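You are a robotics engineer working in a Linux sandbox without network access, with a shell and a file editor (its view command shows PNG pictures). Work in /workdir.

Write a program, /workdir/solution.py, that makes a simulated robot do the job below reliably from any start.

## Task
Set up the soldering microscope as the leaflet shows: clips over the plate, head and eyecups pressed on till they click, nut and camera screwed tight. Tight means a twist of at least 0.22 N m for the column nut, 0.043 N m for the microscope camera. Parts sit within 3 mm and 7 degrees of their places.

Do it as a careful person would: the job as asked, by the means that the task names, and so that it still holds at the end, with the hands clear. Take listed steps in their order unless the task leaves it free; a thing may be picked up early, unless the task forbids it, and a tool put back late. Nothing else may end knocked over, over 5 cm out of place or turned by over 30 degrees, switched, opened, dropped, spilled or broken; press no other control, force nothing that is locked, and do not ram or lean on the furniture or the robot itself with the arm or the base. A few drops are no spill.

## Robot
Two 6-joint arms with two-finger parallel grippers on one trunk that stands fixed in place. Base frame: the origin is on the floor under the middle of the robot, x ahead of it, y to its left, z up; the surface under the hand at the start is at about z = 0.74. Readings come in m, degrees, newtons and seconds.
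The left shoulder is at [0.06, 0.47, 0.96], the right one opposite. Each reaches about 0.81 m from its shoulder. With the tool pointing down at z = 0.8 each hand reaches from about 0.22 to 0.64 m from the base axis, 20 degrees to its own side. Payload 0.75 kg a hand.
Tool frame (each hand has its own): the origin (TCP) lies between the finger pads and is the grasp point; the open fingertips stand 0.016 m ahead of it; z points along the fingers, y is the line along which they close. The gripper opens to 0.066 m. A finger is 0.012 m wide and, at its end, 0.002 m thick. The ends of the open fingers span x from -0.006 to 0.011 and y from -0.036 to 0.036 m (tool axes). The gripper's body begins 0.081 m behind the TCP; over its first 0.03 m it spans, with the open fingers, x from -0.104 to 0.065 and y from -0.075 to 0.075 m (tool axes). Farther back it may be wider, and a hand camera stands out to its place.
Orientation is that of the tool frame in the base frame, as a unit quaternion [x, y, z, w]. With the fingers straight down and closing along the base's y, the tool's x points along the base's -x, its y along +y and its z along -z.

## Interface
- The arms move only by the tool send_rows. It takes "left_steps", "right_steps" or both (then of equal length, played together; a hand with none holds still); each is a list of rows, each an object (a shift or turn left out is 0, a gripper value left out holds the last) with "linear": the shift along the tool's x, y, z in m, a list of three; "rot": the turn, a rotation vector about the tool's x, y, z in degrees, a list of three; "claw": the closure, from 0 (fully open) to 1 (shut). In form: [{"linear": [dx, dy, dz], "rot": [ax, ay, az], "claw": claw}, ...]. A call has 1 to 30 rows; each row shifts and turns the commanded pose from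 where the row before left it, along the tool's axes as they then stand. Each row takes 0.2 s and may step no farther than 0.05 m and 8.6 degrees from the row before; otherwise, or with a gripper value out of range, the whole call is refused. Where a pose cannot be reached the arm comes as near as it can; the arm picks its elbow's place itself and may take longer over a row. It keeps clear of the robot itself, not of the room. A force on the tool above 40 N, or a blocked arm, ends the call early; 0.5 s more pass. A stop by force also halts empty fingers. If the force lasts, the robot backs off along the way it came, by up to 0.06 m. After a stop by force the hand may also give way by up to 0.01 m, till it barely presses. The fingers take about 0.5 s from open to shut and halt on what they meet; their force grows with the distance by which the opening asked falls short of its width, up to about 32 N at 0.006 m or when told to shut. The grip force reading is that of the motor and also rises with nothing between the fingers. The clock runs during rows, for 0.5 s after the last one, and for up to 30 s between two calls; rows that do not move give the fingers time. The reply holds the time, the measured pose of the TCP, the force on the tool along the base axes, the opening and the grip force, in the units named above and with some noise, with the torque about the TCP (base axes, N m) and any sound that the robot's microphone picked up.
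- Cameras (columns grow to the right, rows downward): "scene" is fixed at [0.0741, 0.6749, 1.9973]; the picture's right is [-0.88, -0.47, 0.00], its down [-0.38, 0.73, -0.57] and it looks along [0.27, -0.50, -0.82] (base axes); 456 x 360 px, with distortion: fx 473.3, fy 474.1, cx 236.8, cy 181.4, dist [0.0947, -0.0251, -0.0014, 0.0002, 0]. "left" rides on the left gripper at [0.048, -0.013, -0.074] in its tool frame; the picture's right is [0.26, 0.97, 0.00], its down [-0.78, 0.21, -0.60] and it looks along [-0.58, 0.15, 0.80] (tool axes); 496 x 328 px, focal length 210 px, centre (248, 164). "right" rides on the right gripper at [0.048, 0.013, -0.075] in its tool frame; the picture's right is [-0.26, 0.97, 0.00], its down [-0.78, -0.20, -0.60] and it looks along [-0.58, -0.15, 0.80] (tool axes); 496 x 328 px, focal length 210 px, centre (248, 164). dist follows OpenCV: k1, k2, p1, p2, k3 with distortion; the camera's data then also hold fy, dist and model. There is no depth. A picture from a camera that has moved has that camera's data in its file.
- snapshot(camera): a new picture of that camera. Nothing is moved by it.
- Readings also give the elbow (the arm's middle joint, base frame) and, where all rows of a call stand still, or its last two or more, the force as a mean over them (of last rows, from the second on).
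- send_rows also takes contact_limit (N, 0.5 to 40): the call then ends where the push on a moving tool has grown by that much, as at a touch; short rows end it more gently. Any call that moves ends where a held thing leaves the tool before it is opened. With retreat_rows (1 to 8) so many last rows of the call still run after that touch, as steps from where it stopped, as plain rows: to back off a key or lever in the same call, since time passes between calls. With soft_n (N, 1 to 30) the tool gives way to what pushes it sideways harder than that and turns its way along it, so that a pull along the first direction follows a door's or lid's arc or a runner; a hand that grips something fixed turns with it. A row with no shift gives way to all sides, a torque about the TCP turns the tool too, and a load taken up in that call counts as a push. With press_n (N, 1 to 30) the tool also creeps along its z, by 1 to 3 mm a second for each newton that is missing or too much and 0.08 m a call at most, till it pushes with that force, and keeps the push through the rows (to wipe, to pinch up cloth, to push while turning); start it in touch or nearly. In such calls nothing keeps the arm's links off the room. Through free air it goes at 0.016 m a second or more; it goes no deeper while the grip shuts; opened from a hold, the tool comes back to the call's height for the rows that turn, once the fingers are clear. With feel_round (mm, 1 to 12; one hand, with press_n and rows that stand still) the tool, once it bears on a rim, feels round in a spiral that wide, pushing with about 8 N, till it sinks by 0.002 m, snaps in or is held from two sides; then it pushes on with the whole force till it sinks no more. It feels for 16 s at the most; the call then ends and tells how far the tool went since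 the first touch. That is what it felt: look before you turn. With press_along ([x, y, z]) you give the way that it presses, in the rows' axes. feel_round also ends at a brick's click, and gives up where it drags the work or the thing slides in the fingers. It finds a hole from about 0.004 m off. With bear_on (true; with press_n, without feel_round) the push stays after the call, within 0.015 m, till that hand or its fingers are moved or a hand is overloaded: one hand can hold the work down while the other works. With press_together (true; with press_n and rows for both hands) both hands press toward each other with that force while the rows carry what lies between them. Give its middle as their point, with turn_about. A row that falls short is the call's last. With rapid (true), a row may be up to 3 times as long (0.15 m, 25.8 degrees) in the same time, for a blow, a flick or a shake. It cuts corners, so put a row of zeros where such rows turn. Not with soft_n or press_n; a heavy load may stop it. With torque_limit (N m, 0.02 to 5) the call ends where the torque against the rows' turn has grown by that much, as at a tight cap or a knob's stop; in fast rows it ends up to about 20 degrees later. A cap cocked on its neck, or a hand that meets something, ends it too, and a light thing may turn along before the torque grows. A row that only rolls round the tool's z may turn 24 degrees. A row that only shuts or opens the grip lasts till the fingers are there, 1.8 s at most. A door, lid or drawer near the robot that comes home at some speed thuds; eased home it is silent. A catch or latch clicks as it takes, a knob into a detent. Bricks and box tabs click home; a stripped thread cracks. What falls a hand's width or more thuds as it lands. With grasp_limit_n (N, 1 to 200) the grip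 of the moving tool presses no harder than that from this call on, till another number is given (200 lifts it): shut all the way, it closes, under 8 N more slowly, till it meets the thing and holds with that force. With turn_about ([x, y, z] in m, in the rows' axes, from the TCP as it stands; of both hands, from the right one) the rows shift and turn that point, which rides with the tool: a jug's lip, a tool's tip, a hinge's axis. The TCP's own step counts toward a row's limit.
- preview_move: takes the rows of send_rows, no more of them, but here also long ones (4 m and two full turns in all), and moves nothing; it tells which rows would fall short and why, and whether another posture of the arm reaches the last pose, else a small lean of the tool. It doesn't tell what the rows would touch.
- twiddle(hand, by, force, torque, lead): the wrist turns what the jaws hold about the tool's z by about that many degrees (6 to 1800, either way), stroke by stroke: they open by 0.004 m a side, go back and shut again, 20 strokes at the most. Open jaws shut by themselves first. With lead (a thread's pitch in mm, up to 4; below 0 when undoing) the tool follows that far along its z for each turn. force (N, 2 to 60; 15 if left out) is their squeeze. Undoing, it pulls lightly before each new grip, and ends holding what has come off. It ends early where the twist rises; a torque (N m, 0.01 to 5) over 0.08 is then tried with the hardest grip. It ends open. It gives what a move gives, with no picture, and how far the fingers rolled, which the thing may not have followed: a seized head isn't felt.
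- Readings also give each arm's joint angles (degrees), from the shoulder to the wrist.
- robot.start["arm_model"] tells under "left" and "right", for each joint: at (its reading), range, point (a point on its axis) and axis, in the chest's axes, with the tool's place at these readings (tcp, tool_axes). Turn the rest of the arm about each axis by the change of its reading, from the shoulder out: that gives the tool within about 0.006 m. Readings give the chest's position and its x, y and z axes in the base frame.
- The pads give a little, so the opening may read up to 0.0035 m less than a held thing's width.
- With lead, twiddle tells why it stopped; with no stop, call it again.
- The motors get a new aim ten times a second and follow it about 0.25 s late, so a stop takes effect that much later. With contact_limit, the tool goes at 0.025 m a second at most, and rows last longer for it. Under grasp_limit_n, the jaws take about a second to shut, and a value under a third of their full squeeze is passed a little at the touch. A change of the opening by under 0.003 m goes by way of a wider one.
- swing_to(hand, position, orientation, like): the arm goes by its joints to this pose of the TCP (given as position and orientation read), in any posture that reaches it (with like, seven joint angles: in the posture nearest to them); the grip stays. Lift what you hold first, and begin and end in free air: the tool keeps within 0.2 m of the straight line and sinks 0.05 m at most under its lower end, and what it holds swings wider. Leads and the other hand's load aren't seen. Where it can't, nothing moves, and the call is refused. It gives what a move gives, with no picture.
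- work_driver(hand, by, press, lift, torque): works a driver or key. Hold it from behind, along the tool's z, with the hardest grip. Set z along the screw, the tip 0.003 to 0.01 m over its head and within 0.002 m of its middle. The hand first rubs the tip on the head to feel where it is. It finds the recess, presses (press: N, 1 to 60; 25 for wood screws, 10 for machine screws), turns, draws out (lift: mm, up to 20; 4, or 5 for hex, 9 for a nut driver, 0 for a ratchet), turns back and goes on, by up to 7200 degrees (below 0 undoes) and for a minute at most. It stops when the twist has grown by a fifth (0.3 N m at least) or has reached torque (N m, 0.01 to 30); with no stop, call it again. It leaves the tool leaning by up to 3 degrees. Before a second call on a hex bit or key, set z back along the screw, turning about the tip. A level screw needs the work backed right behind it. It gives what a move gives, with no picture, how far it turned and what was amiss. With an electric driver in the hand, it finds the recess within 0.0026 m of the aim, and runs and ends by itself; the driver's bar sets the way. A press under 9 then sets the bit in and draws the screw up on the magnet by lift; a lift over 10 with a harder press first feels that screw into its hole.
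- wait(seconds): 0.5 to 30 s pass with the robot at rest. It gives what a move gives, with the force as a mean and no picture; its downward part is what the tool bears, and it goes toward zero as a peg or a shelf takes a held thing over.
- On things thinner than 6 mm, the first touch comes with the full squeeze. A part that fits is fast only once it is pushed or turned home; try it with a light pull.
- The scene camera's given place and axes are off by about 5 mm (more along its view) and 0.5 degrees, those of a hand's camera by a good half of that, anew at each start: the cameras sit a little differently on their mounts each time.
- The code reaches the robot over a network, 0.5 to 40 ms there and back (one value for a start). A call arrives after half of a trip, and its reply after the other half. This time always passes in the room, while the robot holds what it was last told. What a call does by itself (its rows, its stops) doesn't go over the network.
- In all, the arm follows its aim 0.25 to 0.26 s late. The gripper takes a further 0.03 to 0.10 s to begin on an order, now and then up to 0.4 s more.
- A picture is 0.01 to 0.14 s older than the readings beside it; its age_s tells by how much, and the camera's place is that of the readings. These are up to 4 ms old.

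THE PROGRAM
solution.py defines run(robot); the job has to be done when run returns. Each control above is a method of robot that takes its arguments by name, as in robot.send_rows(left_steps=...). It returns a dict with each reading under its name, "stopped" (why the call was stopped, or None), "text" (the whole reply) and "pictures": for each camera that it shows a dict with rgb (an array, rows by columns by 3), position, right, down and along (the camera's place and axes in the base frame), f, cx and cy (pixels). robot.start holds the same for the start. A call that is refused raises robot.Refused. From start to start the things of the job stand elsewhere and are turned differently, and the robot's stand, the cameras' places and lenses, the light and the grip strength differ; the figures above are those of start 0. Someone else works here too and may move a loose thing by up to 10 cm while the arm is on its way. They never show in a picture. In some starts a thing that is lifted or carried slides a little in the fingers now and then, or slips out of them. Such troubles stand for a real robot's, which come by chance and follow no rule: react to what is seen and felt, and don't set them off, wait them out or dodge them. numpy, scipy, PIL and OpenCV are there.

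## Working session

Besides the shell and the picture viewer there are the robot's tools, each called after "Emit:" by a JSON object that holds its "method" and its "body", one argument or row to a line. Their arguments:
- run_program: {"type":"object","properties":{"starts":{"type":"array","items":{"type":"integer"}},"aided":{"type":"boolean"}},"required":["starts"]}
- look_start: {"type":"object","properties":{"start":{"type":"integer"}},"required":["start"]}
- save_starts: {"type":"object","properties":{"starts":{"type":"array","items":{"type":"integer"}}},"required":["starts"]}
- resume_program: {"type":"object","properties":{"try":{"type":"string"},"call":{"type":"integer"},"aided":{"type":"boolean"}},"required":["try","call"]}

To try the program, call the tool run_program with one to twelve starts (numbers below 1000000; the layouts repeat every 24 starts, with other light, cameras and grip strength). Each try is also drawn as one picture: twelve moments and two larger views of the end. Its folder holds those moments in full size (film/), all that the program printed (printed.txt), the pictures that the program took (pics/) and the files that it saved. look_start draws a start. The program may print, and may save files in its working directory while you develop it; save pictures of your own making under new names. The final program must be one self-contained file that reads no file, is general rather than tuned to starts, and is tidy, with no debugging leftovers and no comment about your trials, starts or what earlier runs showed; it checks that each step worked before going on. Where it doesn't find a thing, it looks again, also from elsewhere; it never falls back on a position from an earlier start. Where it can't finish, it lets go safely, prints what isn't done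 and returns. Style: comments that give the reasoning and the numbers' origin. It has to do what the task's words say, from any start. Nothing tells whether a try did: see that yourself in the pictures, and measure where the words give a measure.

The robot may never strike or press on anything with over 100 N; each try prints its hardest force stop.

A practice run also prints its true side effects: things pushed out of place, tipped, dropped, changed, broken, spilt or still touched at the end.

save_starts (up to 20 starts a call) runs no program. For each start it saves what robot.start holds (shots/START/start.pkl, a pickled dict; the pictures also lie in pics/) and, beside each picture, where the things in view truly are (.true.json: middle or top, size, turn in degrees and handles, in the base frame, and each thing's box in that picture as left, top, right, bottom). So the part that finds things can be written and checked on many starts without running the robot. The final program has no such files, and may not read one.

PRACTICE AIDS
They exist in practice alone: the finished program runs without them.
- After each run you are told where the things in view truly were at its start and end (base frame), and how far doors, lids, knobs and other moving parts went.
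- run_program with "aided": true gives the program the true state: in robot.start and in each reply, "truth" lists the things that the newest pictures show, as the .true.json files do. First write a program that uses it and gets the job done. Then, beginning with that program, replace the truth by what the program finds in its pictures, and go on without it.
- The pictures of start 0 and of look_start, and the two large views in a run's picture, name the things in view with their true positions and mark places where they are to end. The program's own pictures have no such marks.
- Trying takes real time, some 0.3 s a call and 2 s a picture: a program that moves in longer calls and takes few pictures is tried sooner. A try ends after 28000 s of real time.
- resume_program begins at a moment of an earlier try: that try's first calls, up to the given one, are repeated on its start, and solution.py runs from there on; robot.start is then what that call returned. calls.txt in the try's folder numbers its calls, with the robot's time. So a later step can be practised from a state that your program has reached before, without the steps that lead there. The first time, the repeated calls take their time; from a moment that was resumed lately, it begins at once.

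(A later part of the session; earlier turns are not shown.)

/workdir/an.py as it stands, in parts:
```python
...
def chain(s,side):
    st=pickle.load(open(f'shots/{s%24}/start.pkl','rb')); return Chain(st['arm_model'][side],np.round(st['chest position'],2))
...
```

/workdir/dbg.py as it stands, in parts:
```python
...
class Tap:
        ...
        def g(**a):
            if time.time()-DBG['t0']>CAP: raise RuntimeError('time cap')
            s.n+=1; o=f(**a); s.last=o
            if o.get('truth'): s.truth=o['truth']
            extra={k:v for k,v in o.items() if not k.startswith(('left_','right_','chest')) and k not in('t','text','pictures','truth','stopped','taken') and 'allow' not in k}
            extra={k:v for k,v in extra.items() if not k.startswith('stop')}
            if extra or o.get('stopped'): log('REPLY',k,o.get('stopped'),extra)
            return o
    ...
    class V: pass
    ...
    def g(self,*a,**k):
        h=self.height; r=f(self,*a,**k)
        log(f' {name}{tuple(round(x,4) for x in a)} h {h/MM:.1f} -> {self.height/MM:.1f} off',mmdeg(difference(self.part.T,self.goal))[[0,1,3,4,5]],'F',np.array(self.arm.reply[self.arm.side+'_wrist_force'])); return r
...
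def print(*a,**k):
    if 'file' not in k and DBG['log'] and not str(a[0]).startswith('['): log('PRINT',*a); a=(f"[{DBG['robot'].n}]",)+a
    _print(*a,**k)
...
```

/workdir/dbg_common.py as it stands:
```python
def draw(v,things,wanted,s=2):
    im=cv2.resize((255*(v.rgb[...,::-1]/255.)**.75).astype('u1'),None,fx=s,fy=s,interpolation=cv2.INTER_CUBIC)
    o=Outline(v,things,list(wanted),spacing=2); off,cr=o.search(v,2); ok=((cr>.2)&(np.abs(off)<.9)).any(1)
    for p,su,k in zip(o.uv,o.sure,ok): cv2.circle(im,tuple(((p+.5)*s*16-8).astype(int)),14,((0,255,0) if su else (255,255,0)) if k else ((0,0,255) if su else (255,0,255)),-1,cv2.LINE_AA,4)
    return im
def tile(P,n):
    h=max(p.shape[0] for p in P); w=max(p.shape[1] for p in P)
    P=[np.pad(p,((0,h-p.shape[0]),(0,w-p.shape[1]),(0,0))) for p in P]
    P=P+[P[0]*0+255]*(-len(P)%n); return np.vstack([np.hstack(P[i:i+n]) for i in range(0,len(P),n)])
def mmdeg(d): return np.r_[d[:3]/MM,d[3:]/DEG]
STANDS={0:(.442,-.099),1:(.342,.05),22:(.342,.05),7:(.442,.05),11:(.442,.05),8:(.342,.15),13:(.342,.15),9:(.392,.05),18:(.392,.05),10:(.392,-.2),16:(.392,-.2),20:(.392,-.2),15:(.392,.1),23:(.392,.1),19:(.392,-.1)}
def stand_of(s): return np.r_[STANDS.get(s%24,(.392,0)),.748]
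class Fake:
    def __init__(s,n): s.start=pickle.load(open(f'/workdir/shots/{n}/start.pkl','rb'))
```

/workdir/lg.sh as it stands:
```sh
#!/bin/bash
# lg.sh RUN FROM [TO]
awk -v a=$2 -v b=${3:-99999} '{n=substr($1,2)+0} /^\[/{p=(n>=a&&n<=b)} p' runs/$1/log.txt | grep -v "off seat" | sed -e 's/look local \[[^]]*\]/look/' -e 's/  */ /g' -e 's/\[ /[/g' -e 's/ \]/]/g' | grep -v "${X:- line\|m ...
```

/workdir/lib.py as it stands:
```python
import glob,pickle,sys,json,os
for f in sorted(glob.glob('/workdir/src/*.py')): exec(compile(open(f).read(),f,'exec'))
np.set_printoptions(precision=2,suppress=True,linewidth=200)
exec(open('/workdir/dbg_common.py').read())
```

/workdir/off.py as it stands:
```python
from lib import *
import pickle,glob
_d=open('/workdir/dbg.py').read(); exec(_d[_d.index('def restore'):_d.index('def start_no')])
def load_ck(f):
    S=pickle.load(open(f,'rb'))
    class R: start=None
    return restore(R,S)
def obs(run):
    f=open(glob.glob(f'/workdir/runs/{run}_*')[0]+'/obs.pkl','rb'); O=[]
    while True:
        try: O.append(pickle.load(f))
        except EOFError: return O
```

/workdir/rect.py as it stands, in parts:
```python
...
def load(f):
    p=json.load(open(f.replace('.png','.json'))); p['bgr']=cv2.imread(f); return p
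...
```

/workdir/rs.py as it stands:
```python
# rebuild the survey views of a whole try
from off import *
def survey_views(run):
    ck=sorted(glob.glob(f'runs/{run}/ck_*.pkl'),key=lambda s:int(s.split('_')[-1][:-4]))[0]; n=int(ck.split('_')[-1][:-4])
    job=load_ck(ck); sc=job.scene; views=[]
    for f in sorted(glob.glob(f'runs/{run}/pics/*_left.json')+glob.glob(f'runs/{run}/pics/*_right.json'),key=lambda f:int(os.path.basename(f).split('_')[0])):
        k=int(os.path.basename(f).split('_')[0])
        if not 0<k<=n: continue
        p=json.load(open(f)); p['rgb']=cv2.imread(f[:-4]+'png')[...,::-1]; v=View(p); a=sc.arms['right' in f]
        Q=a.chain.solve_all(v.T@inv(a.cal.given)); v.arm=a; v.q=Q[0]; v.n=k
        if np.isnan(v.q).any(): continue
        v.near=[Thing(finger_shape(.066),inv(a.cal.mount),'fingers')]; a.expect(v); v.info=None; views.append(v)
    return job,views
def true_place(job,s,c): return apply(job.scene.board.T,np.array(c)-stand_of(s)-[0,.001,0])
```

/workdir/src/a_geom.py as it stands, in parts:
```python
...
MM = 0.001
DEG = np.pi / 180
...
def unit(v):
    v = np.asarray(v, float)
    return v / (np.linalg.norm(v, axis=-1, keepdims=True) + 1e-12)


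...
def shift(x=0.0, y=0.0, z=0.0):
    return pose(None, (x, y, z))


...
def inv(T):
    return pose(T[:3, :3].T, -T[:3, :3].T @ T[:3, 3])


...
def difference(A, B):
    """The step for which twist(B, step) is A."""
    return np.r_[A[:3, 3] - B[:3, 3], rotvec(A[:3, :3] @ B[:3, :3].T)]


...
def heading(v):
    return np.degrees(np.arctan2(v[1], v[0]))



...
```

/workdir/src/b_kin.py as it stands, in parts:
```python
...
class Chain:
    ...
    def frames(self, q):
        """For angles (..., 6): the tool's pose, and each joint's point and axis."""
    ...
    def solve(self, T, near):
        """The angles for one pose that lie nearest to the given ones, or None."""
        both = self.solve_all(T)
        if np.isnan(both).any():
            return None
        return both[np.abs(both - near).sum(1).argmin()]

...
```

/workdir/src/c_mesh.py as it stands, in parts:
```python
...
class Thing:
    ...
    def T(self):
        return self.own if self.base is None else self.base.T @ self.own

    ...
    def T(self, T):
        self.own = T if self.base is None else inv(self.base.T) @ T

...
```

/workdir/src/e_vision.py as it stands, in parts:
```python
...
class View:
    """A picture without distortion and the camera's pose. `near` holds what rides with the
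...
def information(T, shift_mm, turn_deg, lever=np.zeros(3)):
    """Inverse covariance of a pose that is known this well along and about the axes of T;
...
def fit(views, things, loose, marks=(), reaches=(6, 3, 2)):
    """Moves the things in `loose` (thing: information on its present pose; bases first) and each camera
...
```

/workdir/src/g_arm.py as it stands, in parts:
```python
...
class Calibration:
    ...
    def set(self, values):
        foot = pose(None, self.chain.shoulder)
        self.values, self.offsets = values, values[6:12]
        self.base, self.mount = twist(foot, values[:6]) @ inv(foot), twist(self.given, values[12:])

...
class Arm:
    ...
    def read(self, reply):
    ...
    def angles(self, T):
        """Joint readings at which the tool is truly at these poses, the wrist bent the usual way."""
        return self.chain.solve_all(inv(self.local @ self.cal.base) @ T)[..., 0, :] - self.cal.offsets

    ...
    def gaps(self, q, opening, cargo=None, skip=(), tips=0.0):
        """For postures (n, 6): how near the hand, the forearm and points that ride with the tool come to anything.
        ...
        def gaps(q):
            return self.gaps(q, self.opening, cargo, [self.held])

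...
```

```bash
cd /workdir && W=170 X="mass\|REPLY" ./lg.sh 050_start17 255 312 ; echo; W=170 X="mass\|REPLY\| line " ./lg.sh 050_start10 825 945
```

```text
[256] grip 66.0 -> 65.8 0.0 [-0.1 -0.2 -0.8 -0. 0.1 0.1]
[257] look stand [0.5 0.3 0.2] 0.00 | long spacer 0.08/205 d[-0.7 3.4 -0. 0. -0.1 -0.4] truth-me [-5. 83.8 -0.1] tilt 90/90
[258] look stand [0.5 0.3 0.2] 0.00 | long spacer 0.08/208 d[-0.2 3.1 -1.7 1.2 0.1 -0.2] truth-me [-5.4 84.1 0.4] tilt 90/89
[259] look stand [0.5 0.3 0.2] 0.00 | long spacer 0.08/195 d[-12.8 2.9 2.1 -4. 6.6 -8.4] truth-me [2.1 84.8 0.4] tilt 90/94
[259] PRINT Trying again: the long spacer is not where it was.
[260] grip 66.0 -> 65.8 0.1 [-0.5 -0. 0.1 0.1 0.1 0.]
[281] PLAN long spacer left cost 3.6 lean 45 rank 1 final True 0s
[284] look stand [0.5 0.3 0.2] 0.00 | long spacer 0.91/254 d[0.1 0.7 0.4 -0.5 -0.7 -0.1] truth-me [-0.1 -0.7 -0.2] tilt 90/90
[285] line 24 miss [5.2 12.3 6.5 1.8 -0. 1.7] F [-0.1 5.4 30.7]
[286] look stand [0.5 0.3 0.2] 0.00 | long spacer 0.91/464 d[0.2 0. -0. 0.2 0. -0.1] truth-me [-0.3 -0.7 -0.3] tilt 90/90
[287] grip 58.0 -> 57.5 0.1 [0.4 -0.3 0.1 0.3 0. 0.3]
[288] PRINT Trying again: the left arm was stopped: stopped in row 6 (left hand): the force on the tool passed its limit at 49 N (the readings are from after the stop); t
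[289] line 12 miss [2.5 3. 3.4 0.7 -1. -0.3] F [-1.3 -2.1 -5.6]
[290] line 24 miss [1.1 2.6 3.5 0.6 -0.8 0.1] F [-0.7 -1.7 -5.3]
[290] PLAN long spacer left cost 4.3 lean 45 rank 2 final True 0s
[293] grip 66.0 -> 65.5 0.1 [0.1 -0. -0.2 -0. -0. -0.1]
[294] look stand [0.5 0.3 0.2] 0.00 | long spacer 0.95/239 d[0.1 -0. 0.3 -0.2 -0.3 0.1] truth-me [-0.4 -0.7 -0.3] tilt 90/90
[295] line 25 miss [4.7 11.7 5.3 1.9 -0.2 1.5] F [-0.2 5.4 29.4]
[296] look stand [0.5 0.3 0.2] 0.00 | long spacer 0.97/491 d[0.2 0.2 0.3 -0.2 0. 0.] truth-me [-0.6 -0.8 -0.3] tilt 90/90
[297] grip 58.0 -> 57.4 0.0 [0.6 -0.4 0.2 0. 0.1 0.4]
[298] PRINT Trying again: the left arm was stopped: stopped in row 5 (left hand): the force on the tool passed its limit at 46 N (the readings are from after the stop); t
[299] line 12 miss [1.7 2.1 3.1 0.6 -0.9 -0.3] F [-0.8 -1.4 -5.3]
[300] line 24 miss [1.6 2.6 3.8 0.8 -0.8 -0.6] F [-0.3 -1.6 -5.7]

[825] look stand [0. 1.2 -0.2] 0.83 | eyecup 0.86/147 d[-0. 0.3 -0.7 0. 0.8 -0.1] truth-me [0.6 -0.2 0.9] tilt 30/29
[825] settle eyecup [1.3 -0.4 1. 0.]
[825] CHECKPOINT eyecup real 1917s cpu 318s
[825] PLAN eyecup right cost 0.8 lean 10 rank 0 final True 1s
[828] grip 66.0 -> 65.9 0.1 [0.5 0. 0.5 0. -0. 0.]
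[829] look stand [0. 1.2 -0.2] 0.00 | eyecup 0.39/164 d[-0.2 -0.2 0.1 0.1 0. -0.6] truth-me [-0.4 -0.1 0.] tilt 0/0
[830] look stand [0. 1.2 -0.2] 0.00 | eyecup 0.40/164 d[-0.7 0.1 1. 1.3 0.7 -0.1] truth-me [0. -0.2 -1.1] tilt 0/1
[831] look stand [0. 1.2 -0.2] 0.00 | eyecup 0.40/165 d[-0.9 0.1 1.4 1.6 0.7 1.4] truth-me [0.2 -0.2 -1.4] tilt 0/2
[831] PRINT Trying again: the eyecup is not where it was.
[832] grip 66.0 -> 66.2 0.0 [-3.1 -0.3 -0.2 0.1 0.1 0.1]
[848] PLAN eyecup right cost 1.4 lean 10 rank 1 final True 1s
[851] look stand [0. 1.2 -0.2] 0.00 | eyecup 0.39/164 d[-0.2 -0.1 0.1 0.1 0. -0.] truth-me [-0.3 0. 0.] tilt 0/0
[852] look stand [0. 1.2 -0.2] 0.00 | eyecup 0.42/164 d[-0.6 0.2 0.5 1.1 0.2 -0.1] truth-me [-0. -0. -0.9] tilt 0/1
[853] look stand [0. 1.2 -0.2] 0.00 | eyecup 0.41/164 d[-0.7 0.2 0.6 1.2 0.2 -0.1] truth-me [0.1 -0.1 -1.] tilt 0/1
[853] PRINT Trying again: the eyecup is not where it was.
[869] PLAN eyecup right cost 1.7 lean -10 rank 0 final True 1s
[872] look stand [0.3 1.1 -0.1] 0.80 | eyecup 0.24/154 d[-0.1 -0.5 0.1 0.1 -0. 0.3] truth-me [0. 0.2 0.1] tilt 0/0
[873] look stand [0.5 1. -0.1] 0.82 | eyecup 0.34/169 d[2.8 -1.4 1.9 -3.5 -10.7 0.2] truth-me [-1.4 0.7 -2.2] tilt 0/11
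[874] look stand [0.6 0.9 -0.1] 0.83 | eyecup 0.38/163 d[1.2 0.4 3.4 5.7 -1.7 2.2] truth-me [-1.1 0.1 -3.8] tilt 0/6
[874] PRINT Trying again: the eyecup is not where it was.
[904] PLAN eyecup right cost 2.4 lean -10 rank 1 final True 1s
[908] look stand [0.8 0.7 -0.] 0.78 | eyecup 0.25/157 d[3.7 -2.7 0. 0.1 0. 0.] truth-me [-4.1 2.7 0.1] tilt 0/0
[909] look stand [0.8 0.6 -0.] 0.79 | eyecup 0.31/163 d[2. -0. 1.4 0.8 -9.4 -0.4] truth-me [-1.1 0.1 -1.7] tilt 0/10
[910] look stand [0.7 0.6 -0.] 0.80 | eyecup 0.37/160 d[-0.4 0.3 3.2 3.9 3.2 -0.8] truth-me [-0.5 0.2 -3.6] tilt 0/5
[910] PRINT Trying again: the eyecup is not where it was.
[926] PLAN eyecup right cost 2.5 lean 20 rank 0 final True 1s
[929] look stand [0.7 0.6 -0.] 0.00 | eyecup 0.67/160 d[-0. 0.1 0.1 0.2 -0.2 0.2] truth-me [-0.1 -0.1 0.1] tilt 0/0
[931] look stand [0.7 0.6 -0.] 0.00 | eyecup 0.70/344 d[0.1 0.1 0.2 0.2 -0.3 -0.3] truth-me [-0.1 -0.1 -0.] tilt 0/0
[932] grip 59.4 -> 58.8 0.0 [-0.3 0.2 -0.1 0.1 0.1 0.1]
[936] grip 0.0 -> 32.7 28.2 [-0.6 0.6 -0.2 0.4 0.2 -0.6]
[938] look stand [0.7 0.6 -0.] 0.00 | held 0.70/186 d[-0.7 -0.2 0. -0.5 -1.4 0.2] truth-me [-0.2 0.3 -0.2] tilt 1/2
[941] look stand [0.5 0.7 -0.] 0.74 | eyepiece 0.83/114 d[-0.2 0. -0.1 -0.1 -0.1 -0.] truth-me [0.7 0.7 -0.] tilt 30/30 | held 0.76/184 d[-0.1 -0. 0. -0.2 0.1 0.] truth-m
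[943] look stand [0.4 0.7 -0.1] 0.71 | eyepiece 0.78/112 d[-0.5 0.4 -0.1 -0.1 -0.1 -0.] truth-me [0.9 0.6 -0.1] tilt 30/30 | held 0.76/185 d[0. 0. -0.1 -0. 0. 0.] truth-m
[945] touch() h 16.0 -> 2.6 off [-1.6 1.2 0.3 0. 0.3] F [-1.4 0.5 3.]
```

```bash
cd /workdir && cat > t44.py <<'E'
import sys
from off import *
src=open('vo.py').read()
for run,ns in (('050_start15',(146,148,159,161)),('050_start17',(284,286,294,296))):
    sys.argv=['x',run]; g={'__name__':'x'}; exec(src,g); sc=g['sc']; a=sc.arms[0]
    print(run,'frame',mmdeg(a.cal.values[:6]),mmdeg(sc.arms[1].cal.values[:6]),'leaflet',sc.leaflet.T[:3,3],heading(sc.leaflet.T[:3,0]))
    for o in g['O']:
        if o['n'] in ns:
            v,_=g['setup'](o); T=v.T@inv(o['mount']); q=a.angles(T); F,J,_=a.chain.frames(q[None]+a.cal.offsets)
            Tb=inv(a.cal.base)@T
            print(o['n'],'tcp',Tb[:3,3],'z',T[:3,2],'x',T[:3,0],'q',q/DEG,'elbow',J[0,2],'wrist',J[0,4])
            print('    ',[(t.name,round(float(a.gaps(q[None],.066,skip=[x for x in sc.things if x is not t])[0]/MM))) for t in sc.things if a.gaps(q[None],.066,skip=[x for x in sc.things if x is not t])[0]<.0299])
E
python t44.py; ls runs/050_start17/film | head -20
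```

```text
050_start15 frame [-16.44   3.18   0.41  -0.13  -0.18  -0.04] [-27.15   1.5   -0.66  -0.11   0.55  -0.06] leaflet [0.56 0.38 0.75] 0.5421982877280532
146 tcp [0.49 0.64 0.79] z [-0.04 -0.68 -0.73] x [ 0.43 -0.67  0.6 ] q [ 34.76  54.3   65.97 -31.49  88.65 -71.89] elbow [0.29 0.63 1.09] wrist [0.5  0.77 0.93]
     [('table', 26)]
148 tcp [0.49 0.62 0.78] z [-0.02 -0.67 -0.74] x [ 0.42 -0.67  0.61] q [ 33.73  53.15  70.81 -32.37  83.66 -69.82] elbow [0.29 0.62 1.09] wrist [0.5  0.76 0.92]
     [('table', 14), ('stage clip', 24)]
159 tcp [0.48 0.64 0.78] z [ 0.18 -0.68 -0.71] x [ 0.26 -0.67  0.7 ] q [ 38.35  47.27  82.4  -40.18  74.92 -52.13] elbow [0.27 0.63 1.12] wrist [0.45 0.77 0.93]
     []
161 tcp [0.49 0.64 0.78] z [ 0.21 -0.66 -0.72] x [ 0.27 -0.67  0.69] q [ 38.05  46.89  83.51 -41.42  71.89 -51.85] elbow [0.27 0.63 1.12] wrist [0.45 0.77 0.93]
     [('table', 28)]
050_start17 frame [-3.17  3.35 -0.82  0.11  0.23  0.03] [ 7.47  2.94 -0.51 -0.02 -0.44  0.  ] leaflet [0.58 0.34 0.74] 2.2836249757160623
284 tcp [0.3  0.59 0.79] z [-0.01 -0.7  -0.71] x [-0.   -0.71  0.7 ] q [ 46.24  29.7  119.37 -31.78  72.07 -20.94] elbow [0.2  0.61 1.19] wrist [0.31 0.73 0.94]
     [('long spacer', 17)]
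286 tcp [0.31 0.58 0.78] z [ 0.02 -0.69 -0.72] x [ 0.01 -0.72  0.69] q [ 45.55  30.62 120.54 -34.18  68.55 -20.25] elbow [0.2  0.62 1.19] wrist [0.3  0.72 0.93]
     [('table', 28), ('long spacer', 11)]
294 tcp [0.3  0.57 0.79] z [-0.   -0.7  -0.71] x [-0.01 -0.71  0.7 ] q [ 44.93  28.61 121.64 -33.5   70.38 -20.05] elbow [0.2  0.61 1.2 ] wrist [0.3  0.72 0.94]
     [('long spacer', 17)]
296 tcp [0.31 0.57 0.78] z [ 0.02 -0.68 -0.73] x [ 0.   -0.73  0.68] q [ 43.86  29.39 123.21 -35.7   66.33 -19.64] elbow [0.2  0.61 1.19] wrist [0.3  0.71 0.93]
     [('table', 27), ('long spacer', 11)]
00_0s.png
01_35s.png
02_90s.png
03_156s.png
04_256s.png
05_418s.png
06_582s.png
07_891s.png
08_1040s.png
09_1215s.png
10_1500s.png
11_1678s.png
```

```bash
cd /workdir && cat tr.py; python - <<'E'
import json,glob,numpy as np,collections
exec(open('dbg_common.py').read().split('STANDS=')[1].split('class Fake')[0].join(['STANDS=','']))
kitn='stage plate,stage clip,long spacer,focus arm,red collar,column nut,ring light,zoom body,microscope head,eyepiece,eyecup,camera adapter,microscope camera'.split(',')
R=collections.defaultdict(list)
for s in range(24):
    seen=set()
    for f in glob.glob(f'shots/{s}/**/*.true.json',recursive=True):
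        J=json.load(open(f)); J=J if isinstance(J,list) else J.get('things',J)
        for t in J:
            c=t.get('centre') or t.get('top') or t.get('middle')
            if t['name'] in kitn or c is None: continue
            key=(t['name'],tuple(np.round(c,2)))
            if key in seen: continue
            seen.add(key); R[t['name']].append((s,np.round(np.array(c)-stand_of(s)*[1,1,0],2).tolist(),t.get('size'),t.get('yaw')))
for k,v in R.items(): print(k,len(v),v[:4])
E
python - <<'E'
import cv2,numpy as np
ims=[cv2.imread(f'/workdir/runs/{r}/pics/007_scene.png') for r in('050_start1','050_start17','050_start15','050_start10')]
cv2.imwrite('/workdir/v/a.jpg',cv2.resize(np.vstack([np.hstack(ims[:2]),np.hstack(ims[2:])]),None,fx=1.8,fy=1.8,interpolation=cv2.INTER_CUBIC))
E
```

```text
import json,glob
def truth(s):
    out=[]
    for c in ('scene','left','right'):
        for t in json.load(open(f'shots/{s}/pics/000_{c}.true.json'))['things']:
            if not any(o['name']==t['name'] and o['centre']==t['centre'] for o in out): out.append(t)
    return out
if __name__=='__main__':
    from collections import defaultdict
    D=defaultdict(list)
    for s in range(24):
        for t in truth(s): D[t['name']].append((s,t))
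    for n,l in D.items():
        print(n,l[0][1]['size'], set(tuple(t['size']) for s,t in l), set(k for s,t in l for k in t))
        print('   '+' | '.join(f"{s}:{t['centre'][0]:.2f},{t['centre'][1]:.2f},{t['centre'][2]:.3f} y{t.get('yaw'):.0f} t{t.get('tilt')}" for s,t in l))
microscope stand 6 [(10, [0.0, 0.0, 0.84], [0.16, 0.22, 0.185], -90.0), (13, [0.0, 0.0, 0.84], [0.16, 0.22, 0.185], -90.0), (16, [0.0, 0.0, 0.84], [0.16, 0.22, 0.185], -90.0), (17, [0.0, 0.0, 0.84], [0.16, 0.22, 0.185], -90.0)]
microscope board 1 [(16, [0.0, 0.0, 0.75], [0.76, 0.29, 0.022], -90.0)]
```

View /workdir/v/a.jpg

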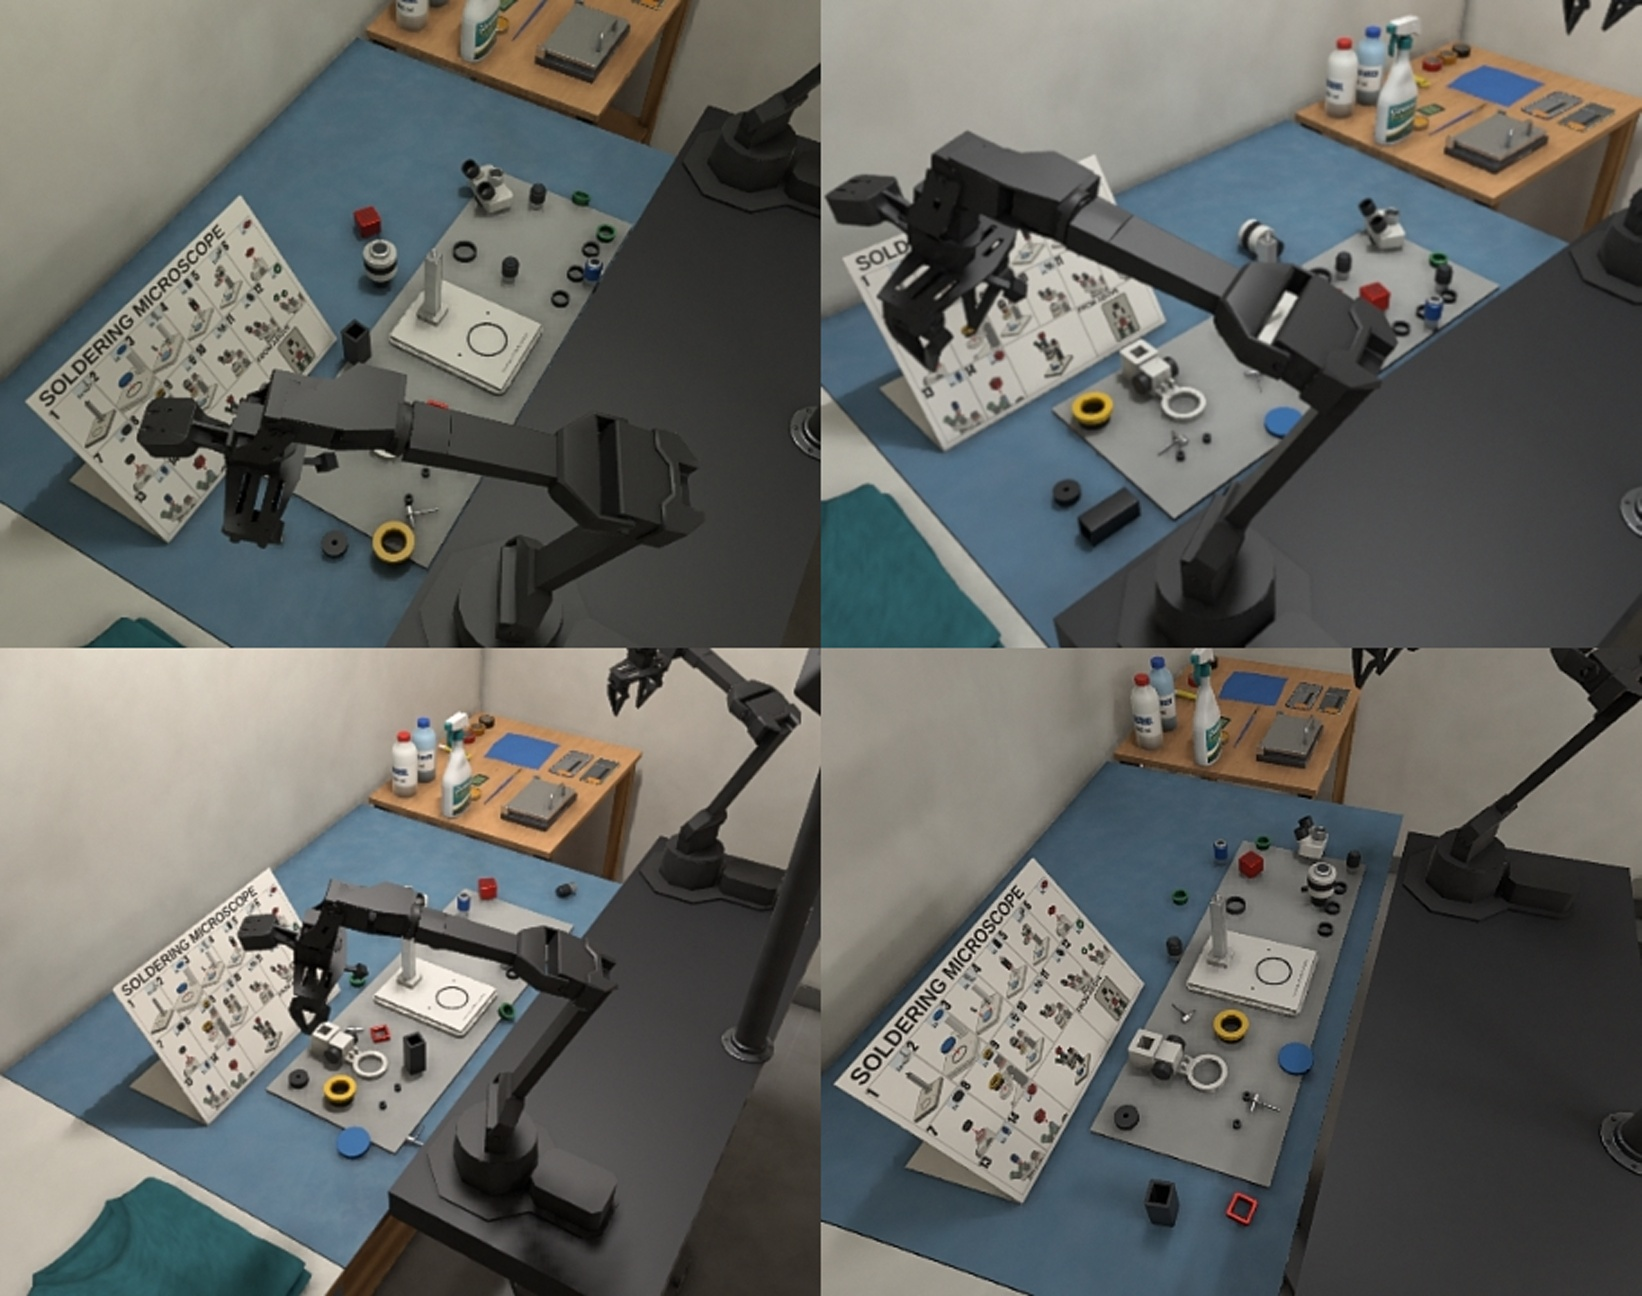

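```bash
cd /workdir && cat > t45.py <<'E'
from off import *
import collections
kitn='stage plate,stage clip,long spacer,focus arm,red collar,column nut,ring light,zoom body,microscope head,eyepiece,eyecup,camera adapter,microscope camera,microscope stand'.split(',')
R=collections.defaultdict(set)
for f in sorted(glob.glob('runs/04[6-9]*/obs.pkl')+glob.glob('runs/05*/obs.pkl')):
    s=int(f.split('start')[1].split('/')[0].split('_')[0]); F=open(f,'rb')
    while True:
        try: o=pickle.load(F)
        except EOFError: break
        for t in o['truth'] or []:
            if t['name'] not in kitn:
                c=t.get('centre') or t.get('top'); R[t['name']].add((tuple(np.round(np.array(c)-stand_of(s)*[1,1,0],2).tolist()),tuple(t.get('size') or ()),round(t.get('yaw') or 0),s))
for k,v in R.items(): print(k,sorted(v)[:7])
E
python t45.py
```

```text
microscope board [((0.0, 0.0, 0.75), (0.76, 0.29, 0.022), -90, 1), ((0.0, 0.0, 0.75), (0.76, 0.29, 0.022), -90, 2), ((0.0, 0.0, 0.75), (0.76, 0.29, 0.022), -90, 7), ((0.0, 0.0, 0.75), (0.76, 0.29, 0.022), -90, 15), ((0.0, 0.0, 0.75), (0.76, 0.29, 0.022), -90, 16), ((0.0, 0.0, 0.75), (0.76, 0.29, 0.022), -90, 21)]
microscope leaflet [((0.27, 0.33, 0.87), (0.42, 0.193, 0.265), -92, 16), ((0.28, 0.29, 0.87), (0.42, 0.193, 0.265), -89, 15), ((0.28, 0.33, 0.87), (0.42, 0.193, 0.265), -91, 21), ((0.28, 0.33, 0.87), (0.42, 0.193, 0.265), -88, 17), ((0.29, 0.29, 0.87), (0.42, 0.193, 0.265), -96, 20), ((0.29, 0.32, 0.87), (0.42, 0.193, 0.265), -91, 1), ((0.29, 0.34, 0.87), (0.42, 0.193, 0.265), -82, 2)]
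folded teal t-shirt [((0.03, 0.77, 0.75), (0.286, 0.372, 0.02), -91, 7), ((0.03, 0.77, 0.75), (0.286, 0.372, 0.02), -91, 15), ((0.03, 0.77, 0.75), (0.286, 0.372, 0.02), -91, 16), ((0.03, 0.77, 0.75), (0.286, 0.372, 0.02), -91, 17), ((0.03, 0.77, 0.75), (0.286, 0.372, 0.02), -91, 21), ((0.03, 0.78, 0.77), (0.286, 0.372, 0.02), -89, 7), ((0.03, 0.78, 0.77), (0.286, 0.372, 0.02), -89, 17)]
```

```bash
cd /workdir && cat > t46.py <<'E'
from rs import *
# triangulate landmarks picked in the tiled scene pictures (1.8x)
runs=('050_start1','050_start17','050_start15','050_start10'); V=[]
for r in runs:
    p=json.load(open(f'runs/{r}/pics/007_scene.json')); p['rgb']=cv2.imread(f'runs/{r}/pics/007_scene.png')[...,::-1]; v=View(p); v.T=shift(*-stand_of(int(r.split('start')[1])))@v.T; v.p=p; V.append(v)
def tri(pts):
    A=np.zeros((3,3)); b=np.zeros(3)
    for x,y in pts:
        k=int(x>820)+2*int(y>648); v=V[k]; uv=np.array([x-821*(k%2),y-648*(k//2)])/1.8-.5; p=v.p
        n=cv2.undistortPoints(uv[None,None],np.array([[p['f'],0,p['cx']-.5],[0,p.get('fy',p['f']),p['cy']-.5],[0,0,1]]),np.array(p.get('dist') or [0]*5,float))[0,0]
        d=unit(v.T[:3,:3]@np.r_[n,1]); M=np.eye(3)-np.outer(d,d); A+=M; b+=M@v.T[:3,3]
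    return np.linalg.solve(A,b)
def floor(x,y,z=-.008):
    k=int(x>820)+2*int(y>648); v=V[k]; uv=np.array([x-821*(k%2),y-648*(k//2)])/1.8-.5; p=v.p
    n=cv2.undistortPoints(uv[None,None],np.array([[p['f'],0,p['cx']-.5],[0,p.get('fy',p['f']),p['cy']-.5],[0,0,1]]),np.array(p.get('dist') or [0]*5,float))[0,0]
    d=v.T[:3,:3]@np.r_[n,1]; return v.T[:3,3]+d*(z-v.T[2,3])/d[2]
print('spray foot',floor(478,58),floor(1392,140),floor(456,815),floor(1208,765))
print('red foot',floor(1340,112),floor(404,793),floor(1148,745))
print('jig near corners',floor(590,80),floor(537,60),floor(1445,160),floor(1490,177),floor(1257,757),floor(1310,765))
print('table corners',floor(605,118),floor(368,35),floor(1297,117),floor(1500,205))
print('spray top',tri([(1405,20),(456,716),(1203,650)]),'pin',tri([(600,36),(1508,128),(548,790),(1308,726)]))
E
python t46.py
```

```text
spray foot [ 0.35 -0.69 -0.01] [ 0.38 -0.69 -0.01] [ 0.31 -0.67 -0.01] [ 0.34 -0.67 -0.01]
red foot [ 0.57 -0.72 -0.01] [ 0.49 -0.7  -0.01] [ 0.53 -0.71 -0.01]
jig near corners [ 0.11 -0.74 -0.01] [ 0.24 -0.75 -0.01] [ 0.24 -0.7  -0.01] [ 0.12 -0.71 -0.01] [ 0.23 -0.75 -0.01] [ 0.08 -0.76 -0.01]
table corners [ 0.03 -0.65 -0.01] [ 0.61 -0.64 -0.01] [ 0.62 -0.62 -0.01] [ 0.04 -0.63 -0.01]
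spray top [ 0.28 -0.57  0.32] pin [ 0.08 -0.7   0.12]
```

```bash
cd /workdir && python vo.py 050_start10 829 872
```

```text
(no output)
```

View /workdir/v/a.jpg

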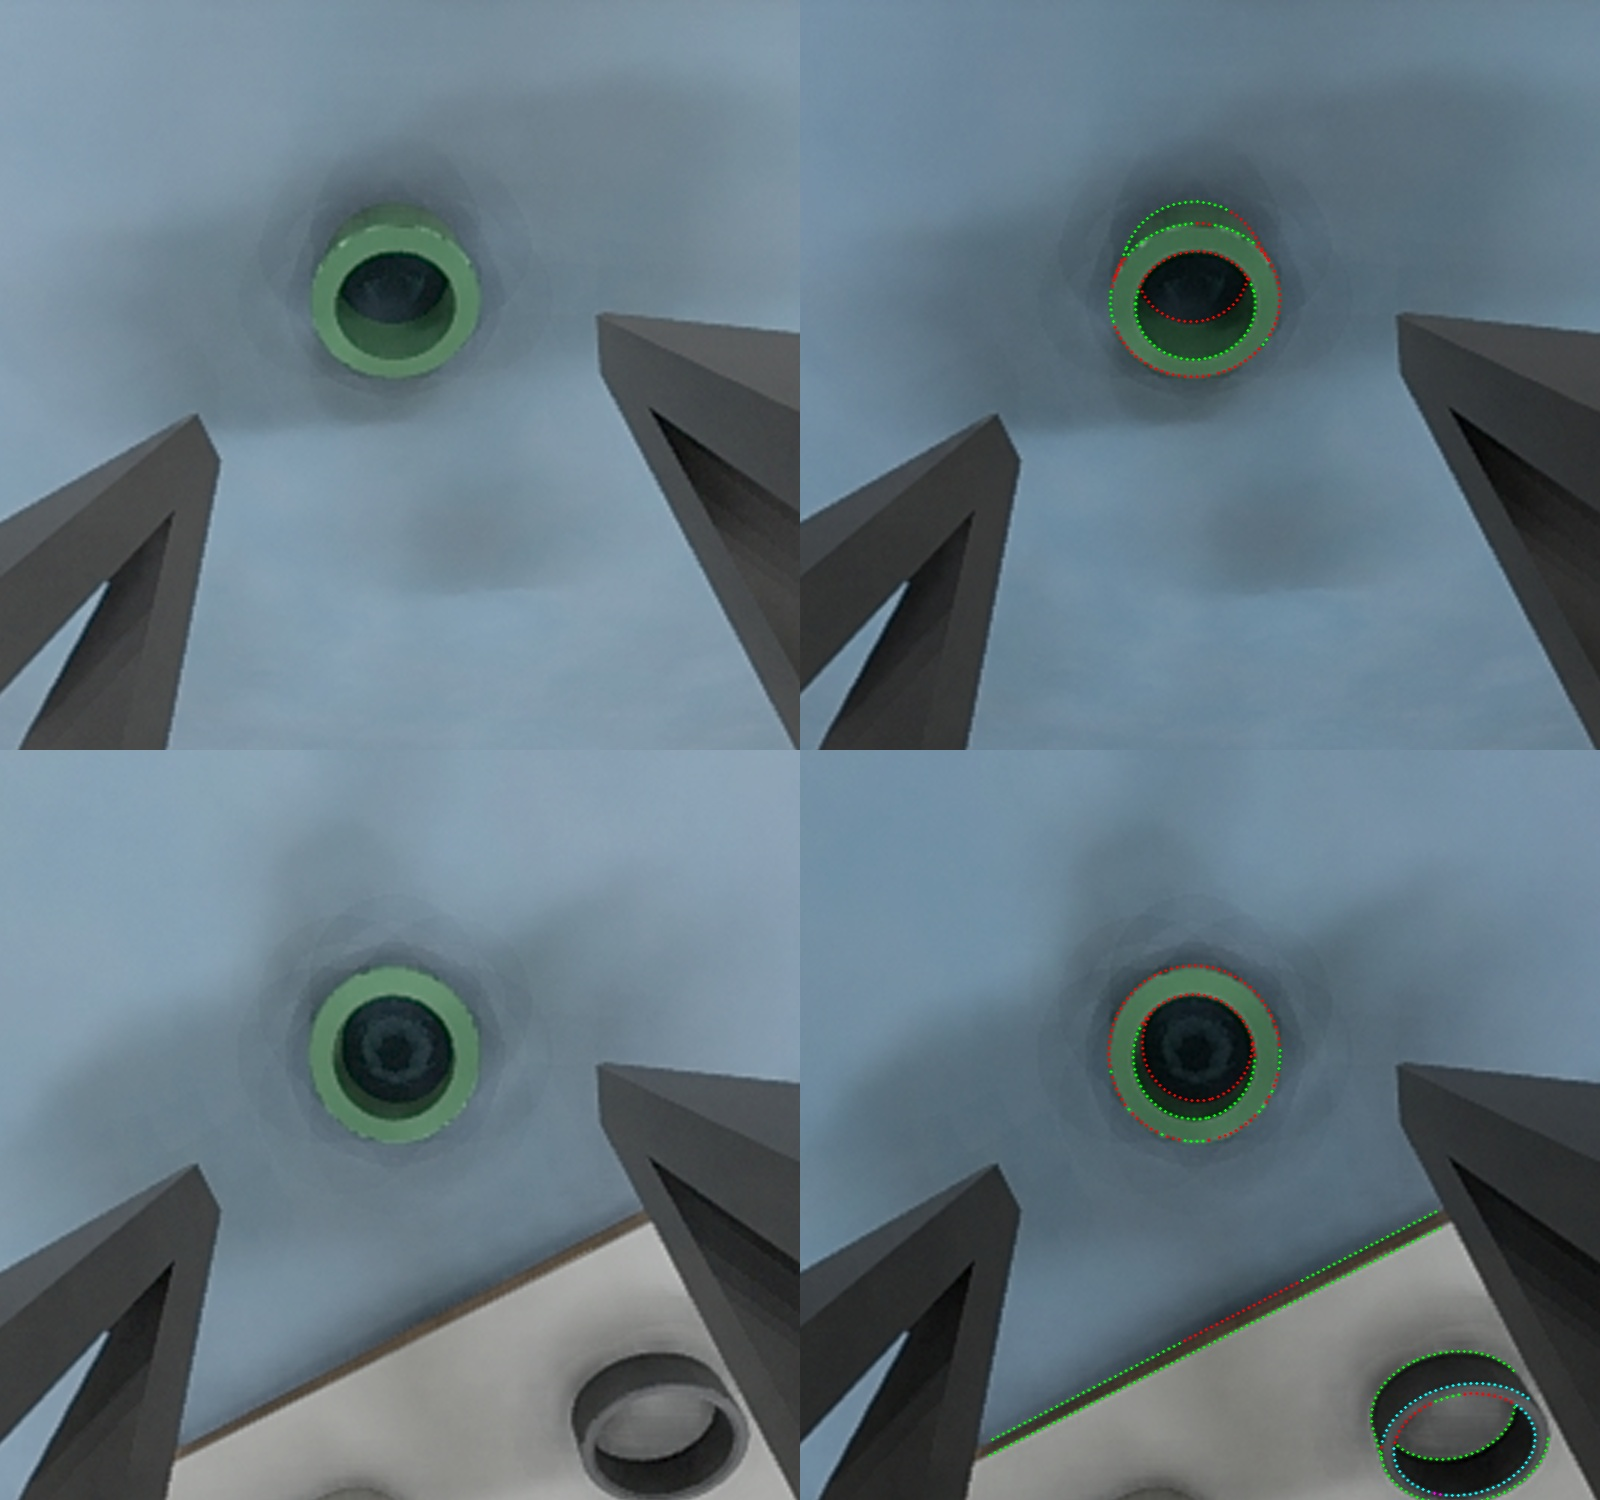

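```bash
cd /workdir && cat src/c_mesh.py | sed -n 1,166p; cat > t47.py <<'E'
# shares of loose/held things in logged looks
import sys
from off import *
import collections
src=open('vo.py').read(); R=collections.defaultdict(list); out=sys.argv[1]
for run in ('050_start10','050_start1','050_start17','049_start20'):
    sys.argv=['x',run]; g={'__name__':'x'}; exec(src,g); sc=g['sc']; K=g['K']
    for o in g['O']:
        if o['held'] is None and o['loose']:
            v,_=g['setup'](o); p=K[o['loose'][0]]; T=p.T; v.info=None
            if p not in sc.parts: continue
            s=fit([v],sc.things,{p:information(np.eye(4),1,2,p.middle-p.T[:3,3])},(),(2,2))[p][0]; d=np.linalg.norm(difference(p.T,T)[:3])/MM
            p.T=shift(.012,.007)@T; w=fit([v],sc.things,{p:information(np.eye(4),1,2,p.middle-p.T[:3,3])},(),(2,2))[p][0]; p.T=T
            R[p.name].append((s,w,d))
for k,v in R.items():
    v=np.array(v); print(f'{k:18s} n{len(v):3d} share',np.quantile(v[:,0],[.05,.2,.5]),'wrong',np.quantile(v[:,1],[.5,.95]),f'moved {v[:,2].mean():.2f}')
E
python t47.py a
```

```text
# ---------------------------------------------------------------- shapes

# Colours as the hand cameras show a face that looks up, and a fourth number that is 1
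# for bare metal and glass, whose brightness depends on what they mirror.
WHITE, GREY, TABLE_BLUE = (212, 209, 200, 0), (150, 148, 142, 0), (91, 115, 134, 0)
BLACK, HOLE, BROWN, FINGER = (52, 52, 52, 0), (75, 73, 70, 0), (70, 52, 36, 0), (30, 30, 30, 0)
RED, YELLOW, GREEN = (190, 42, 34, 0), (220, 170, 40, 0), (52, 118, 68, 0)
BLUE, NAVY = (48, 108, 168, 0), (42, 92, 175, 0)
STEEL, GLASS = (170, 168, 165, 1), (62, 66, 72, 1)


class Solid:
    """A skin over a stack of outlines (rings, points, 3), given in mm. The stack runs outward along
    the underside, up the outside and inward over the top; each ring colours the band after it."""

    def __init__(self, rings, colours, is_round=False, at=None):
        at = np.eye(4) if at is None else at
        rings = np.asarray(rings, float) * MM
        m, n = rings.shape[:2]
        index = np.arange(m * n).reshape(m, n)
        beside = np.roll(index, -1, 1)
        self.vertices = apply(at, rings.reshape(-1, 3))
        self.quads = np.stack([index[:-1], beside[:-1], beside[1:], index[1:]], -1).reshape(-1, 4)
        self.colours = np.repeat(np.array(colours[:m - 1], float), n, 0)
        face = index[:-1]
        along = np.stack([index[:-1], index[1:], face, np.roll(face, 1, 1)], -1)
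        around = np.stack([index[:-1], beside[:-1], face, np.roll(face, 1, 0)], -1)
        closed = np.allclose(rings[0], rings[-1])
        self.edges = np.vstack([along.reshape(-1, 4), around[0 if closed else 1:].reshape(-1, 4)])
        low, high = rings.min((0, 1)), rings.max((0, 1))
        self.hull = (at @ pose(None, (low + high) / 2), (high - low) / 2, is_round)


def lathe(profile, at=None, sides=40):
    """A turned solid from (radius, height, colour) rows."""
    a = np.arange(sides) * 2 * np.pi / sides
    return Solid([np.c_[r * np.cos(a), r * np.sin(a), np.full(sides, z)] for r, z, _ in profile],
                 [row[-1] for row in profile], True, at)


def prism(profile, at=None):
    """A solid of rectangular section from (half x, half y, corner radius, height, colour) rows."""
    arc = np.linspace(0, 90, 5) if any(row[2] for row in profile) else np.zeros(1)
    a = (np.arange(4)[:, None] * 90 + arc).ravel() * DEG
    sx, sy = np.repeat([1, -1, -1, 1], len(arc)), np.repeat([1, 1, -1, -1], len(arc))
    return Solid([np.c_[sx * (x - c) + c * np.cos(a), sy * (y - c) + c * np.sin(a), np.full(len(a), z)]
                  for x, y, c, z, _ in profile], [row[-1] for row in profile], False, at)


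def at(x=0.0, y=0.0, z=0.0):
    """A shift given in mm."""
    return shift(x * MM, y * MM, z * MM)


def block(x, y, low, high, colour, where=None, corner=0.0, bevel=0.0):
    """A box of half sizes x and y, its upper edges bevelled."""
    top = [(x - bevel, y - bevel, max(corner - bevel, 0), high, colour)] if bevel else []
    return prism([(0, 0, 0, low, colour), (x, y, corner, low, colour), (x, y, corner, high - bevel, colour)]
                 + top + [(0, 0, 0, high, colour)], where)


def rod(radius, low, high, colour, where=None, bevel=0.0, sides=40):
    top = [(radius - bevel, high, colour)] if bevel else []
    return lathe([(0, low, colour), (radius, low, colour), (radius, high - bevel, colour)]
                 + top + [(0, high, colour)], where, sides)


def tube(inner, outer, low, high, colour, where=None, lead=0.0):
    """A round tube, its bore widened at the top by a lead-in."""
    mouth = [(inner + lead, high, colour)] if lead else []
    return lathe([(inner, low, colour), (outer, low, colour), (outer, high, colour)]
                 + mouth + [(inner, high - lead, colour), (inner, low, colour)], where)


def sleeve(inner, outer, high, colour, corner, bevel, lead, where=None):
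    """A square tube with rounded outer edges and a lead-in at both ends."""
    rows = [(inner + lead, 0.1, 0), (outer - bevel, corner - bevel, 0), (outer, corner, bevel),
            (outer, corner, high - bevel), (outer - bevel, corner - bevel, high), (inner + lead, 0.1, high),
            (inner, 0.1, high - lead), (inner, 0.1, lead), (inner + lead, 0.1, 0)]
    return prism([(half, half, c, z, colour) for half, c, z in rows], where)


class Shape:
    """Several solids as one mesh, with the edges that a picture can show."""

    def __init__(self, *solids):
        first_vertex = np.cumsum([0] + [len(s.vertices) for s in solids])
        first_face = np.cumsum([0] + [len(s.quads) for s in solids])
        self.vertices = np.vstack([s.vertices for s in solids])
        self.quads = np.vstack([s.quads + v for s, v in zip(solids, first_vertex)])
        self.colours = np.vstack([s.colours for s in solids])
        self.hulls = [s.hull for s in solids]
        self.owners = np.repeat(np.arange(len(solids)), np.diff(first_face))
        corners = self.vertices[self.quads]
        doubled = np.cross(corners[:, 2] - corners[:, 0], corners[:, 3] - corners[:, 1])
        self.areas = np.linalg.norm(doubled, axis=1) / 2
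        self.normals = doubled / (2 * self.areas[:, None] + 1e-20)
        edges = np.vstack([s.edges + [v, v, f, f] for s, v, f in zip(solids, first_vertex, first_face)])
        # Edges are cut into pieces of 8 mm at most, so that those outside a picture drop out.
        cuts = np.ceil(np.linalg.norm(self.vertices[edges[:, 0]] - self.vertices[edges[:, 1]], axis=1) / (8 * MM))
        owner, count = spread(cuts.astype(int))
        self.edges = edges[owner]
        self.spans = np.c_[count, count + 1] / cuts[owner, None]
        a, b = self.edges[:, 2], self.edges[:, 3]
        self.sharp = (((self.normals[a] * self.normals[b]).sum(1) < np.cos(32 * DEG))
                      | (self.colours[a] != self.colours[b]).any(1))
        self.middle = (self.vertices.min(0) + self.vertices.max(0)) / 2
        self.radius = np.linalg.norm(self.vertices - self.middle, axis=1).max()
        self.half = self.vertices.max(0) - self.middle

    def surface(self, count):
        """About so many points spread evenly over the outer skin, with their faces."""
        rng = np.random.default_rng(0)
        faces = np.searchsorted(np.cumsum(self.areas), (np.arange(3 * count) + 0.5) / (3 * count) * self.areas.sum())
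        c, (u, v) = self.vertices[self.quads[faces]], rng.random((2, len(faces), 1))
        points = (c[:, 0] * (1 - u) + c[:, 1] * u) * (1 - v) + (c[:, 3] * (1 - u) + c[:, 2] * u) * v
        buried = self.distances(points + 0.2 * MM * self.normals[faces]) < 0
        buried[self.owners[faces], np.arange(len(faces))] = False
        outer = np.flatnonzero(~buried.any(0))
        chosen = outer[np.linspace(0, len(outer) - 1, count).astype(int)]
        return points[chosen], faces[chosen]

    def distances(self, points):
        """Distance from points (own axes) to the box or cylinder around each solid; below 0 inside."""
        out = []
        for T, half, is_round in self.hulls:
            p = np.abs((points - T[:3, 3]) @ T[:3, :3])
            d = np.c_[np.hypot(p[:, 0], p[:, 1]) - half[0], p[:, 2] - half[2]] if is_round else p - half
            out.append(np.linalg.norm(np.maximum(d, 0), axis=1) + np.minimum(d.max(1), 0))
        return np.array(out)

    def distance(self, points):
        return self.distances(points).min(0)


def spread(counts):
    """For items that each repeat so many times: the item and the running number of each repeat."""
    owner = np.repeat(np.arange(len(counts)), counts)
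    return owner, np.arange(len(owner)) - np.repeat(np.cumsum(counts) - counts, counts)


class Thing:
    """A shape at a pose. One that is fastened to a base goes along with it."""

    def __init__(self, shape, T, name=""):
        self.shape, self.name, self.base, self.T = shape, name, None, T

    @property
    def T(self):
        return self.own if self.base is None else self.base.T @ self.own

    @T.setter
    def T(self, T):
        self.own = T if self.base is None else inv(self.base.T) @ T

    def fasten(self, base):
        self.base, self.T = base, self.T

    @property
    def middle(self):
        return apply(self.T, self.shape.middle)

    def bounds(self):
        half = np.abs(self.T[:3, :3]) @ self.shape.half
        return self.middle - half, self.middle + half
stage plate        n 16 share [0.54 0.59 0.73] wrong [0.05 0.06] moved 0.21
stage clip         n 54 share [0.58 0.69 0.79] wrong [0.21 0.44] moved 0.19
long spacer        n 22 share [0.08 0.79 0.91] wrong [0.06 0.13] moved 0.11
focus arm          n 17 share [0.68 0.73 0.77] wrong [0.08 0.11] moved 0.14
red collar         n 30 share [0.46 0.5  0.62] wrong [0.08 0.13] moved 0.50
column nut         n 66 share [0.59 0.68 0.75] wrong [0.09 0.13] moved 0.13
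ring light         n  9 share [0.71 0.71 0.82] wrong [0.09 0.13] moved 0.07
zoom body          n 12 share [0.54 0.61 0.7 ] wrong [0.1  0.24] moved 0.14
microscope head    n 10 share [0.61 0.65 0.68] wrong [0.07 0.11] moved 0.06
eyepiece           n 20 share [0.74 0.77 0.82] wrong [0.11 0.23] moved 0.40
eyecup             n 38 share [0.25 0.38 0.47] wrong [0.07 0.14] moved 0.16
camera adapter     n  9 share [0.64 0.67 0.69] wrong [0.09 0.16] moved 0.28
microscope camera  n 37 share [0.74 0.78 0.83] wrong [0.09 0.47] moved 0.10
```

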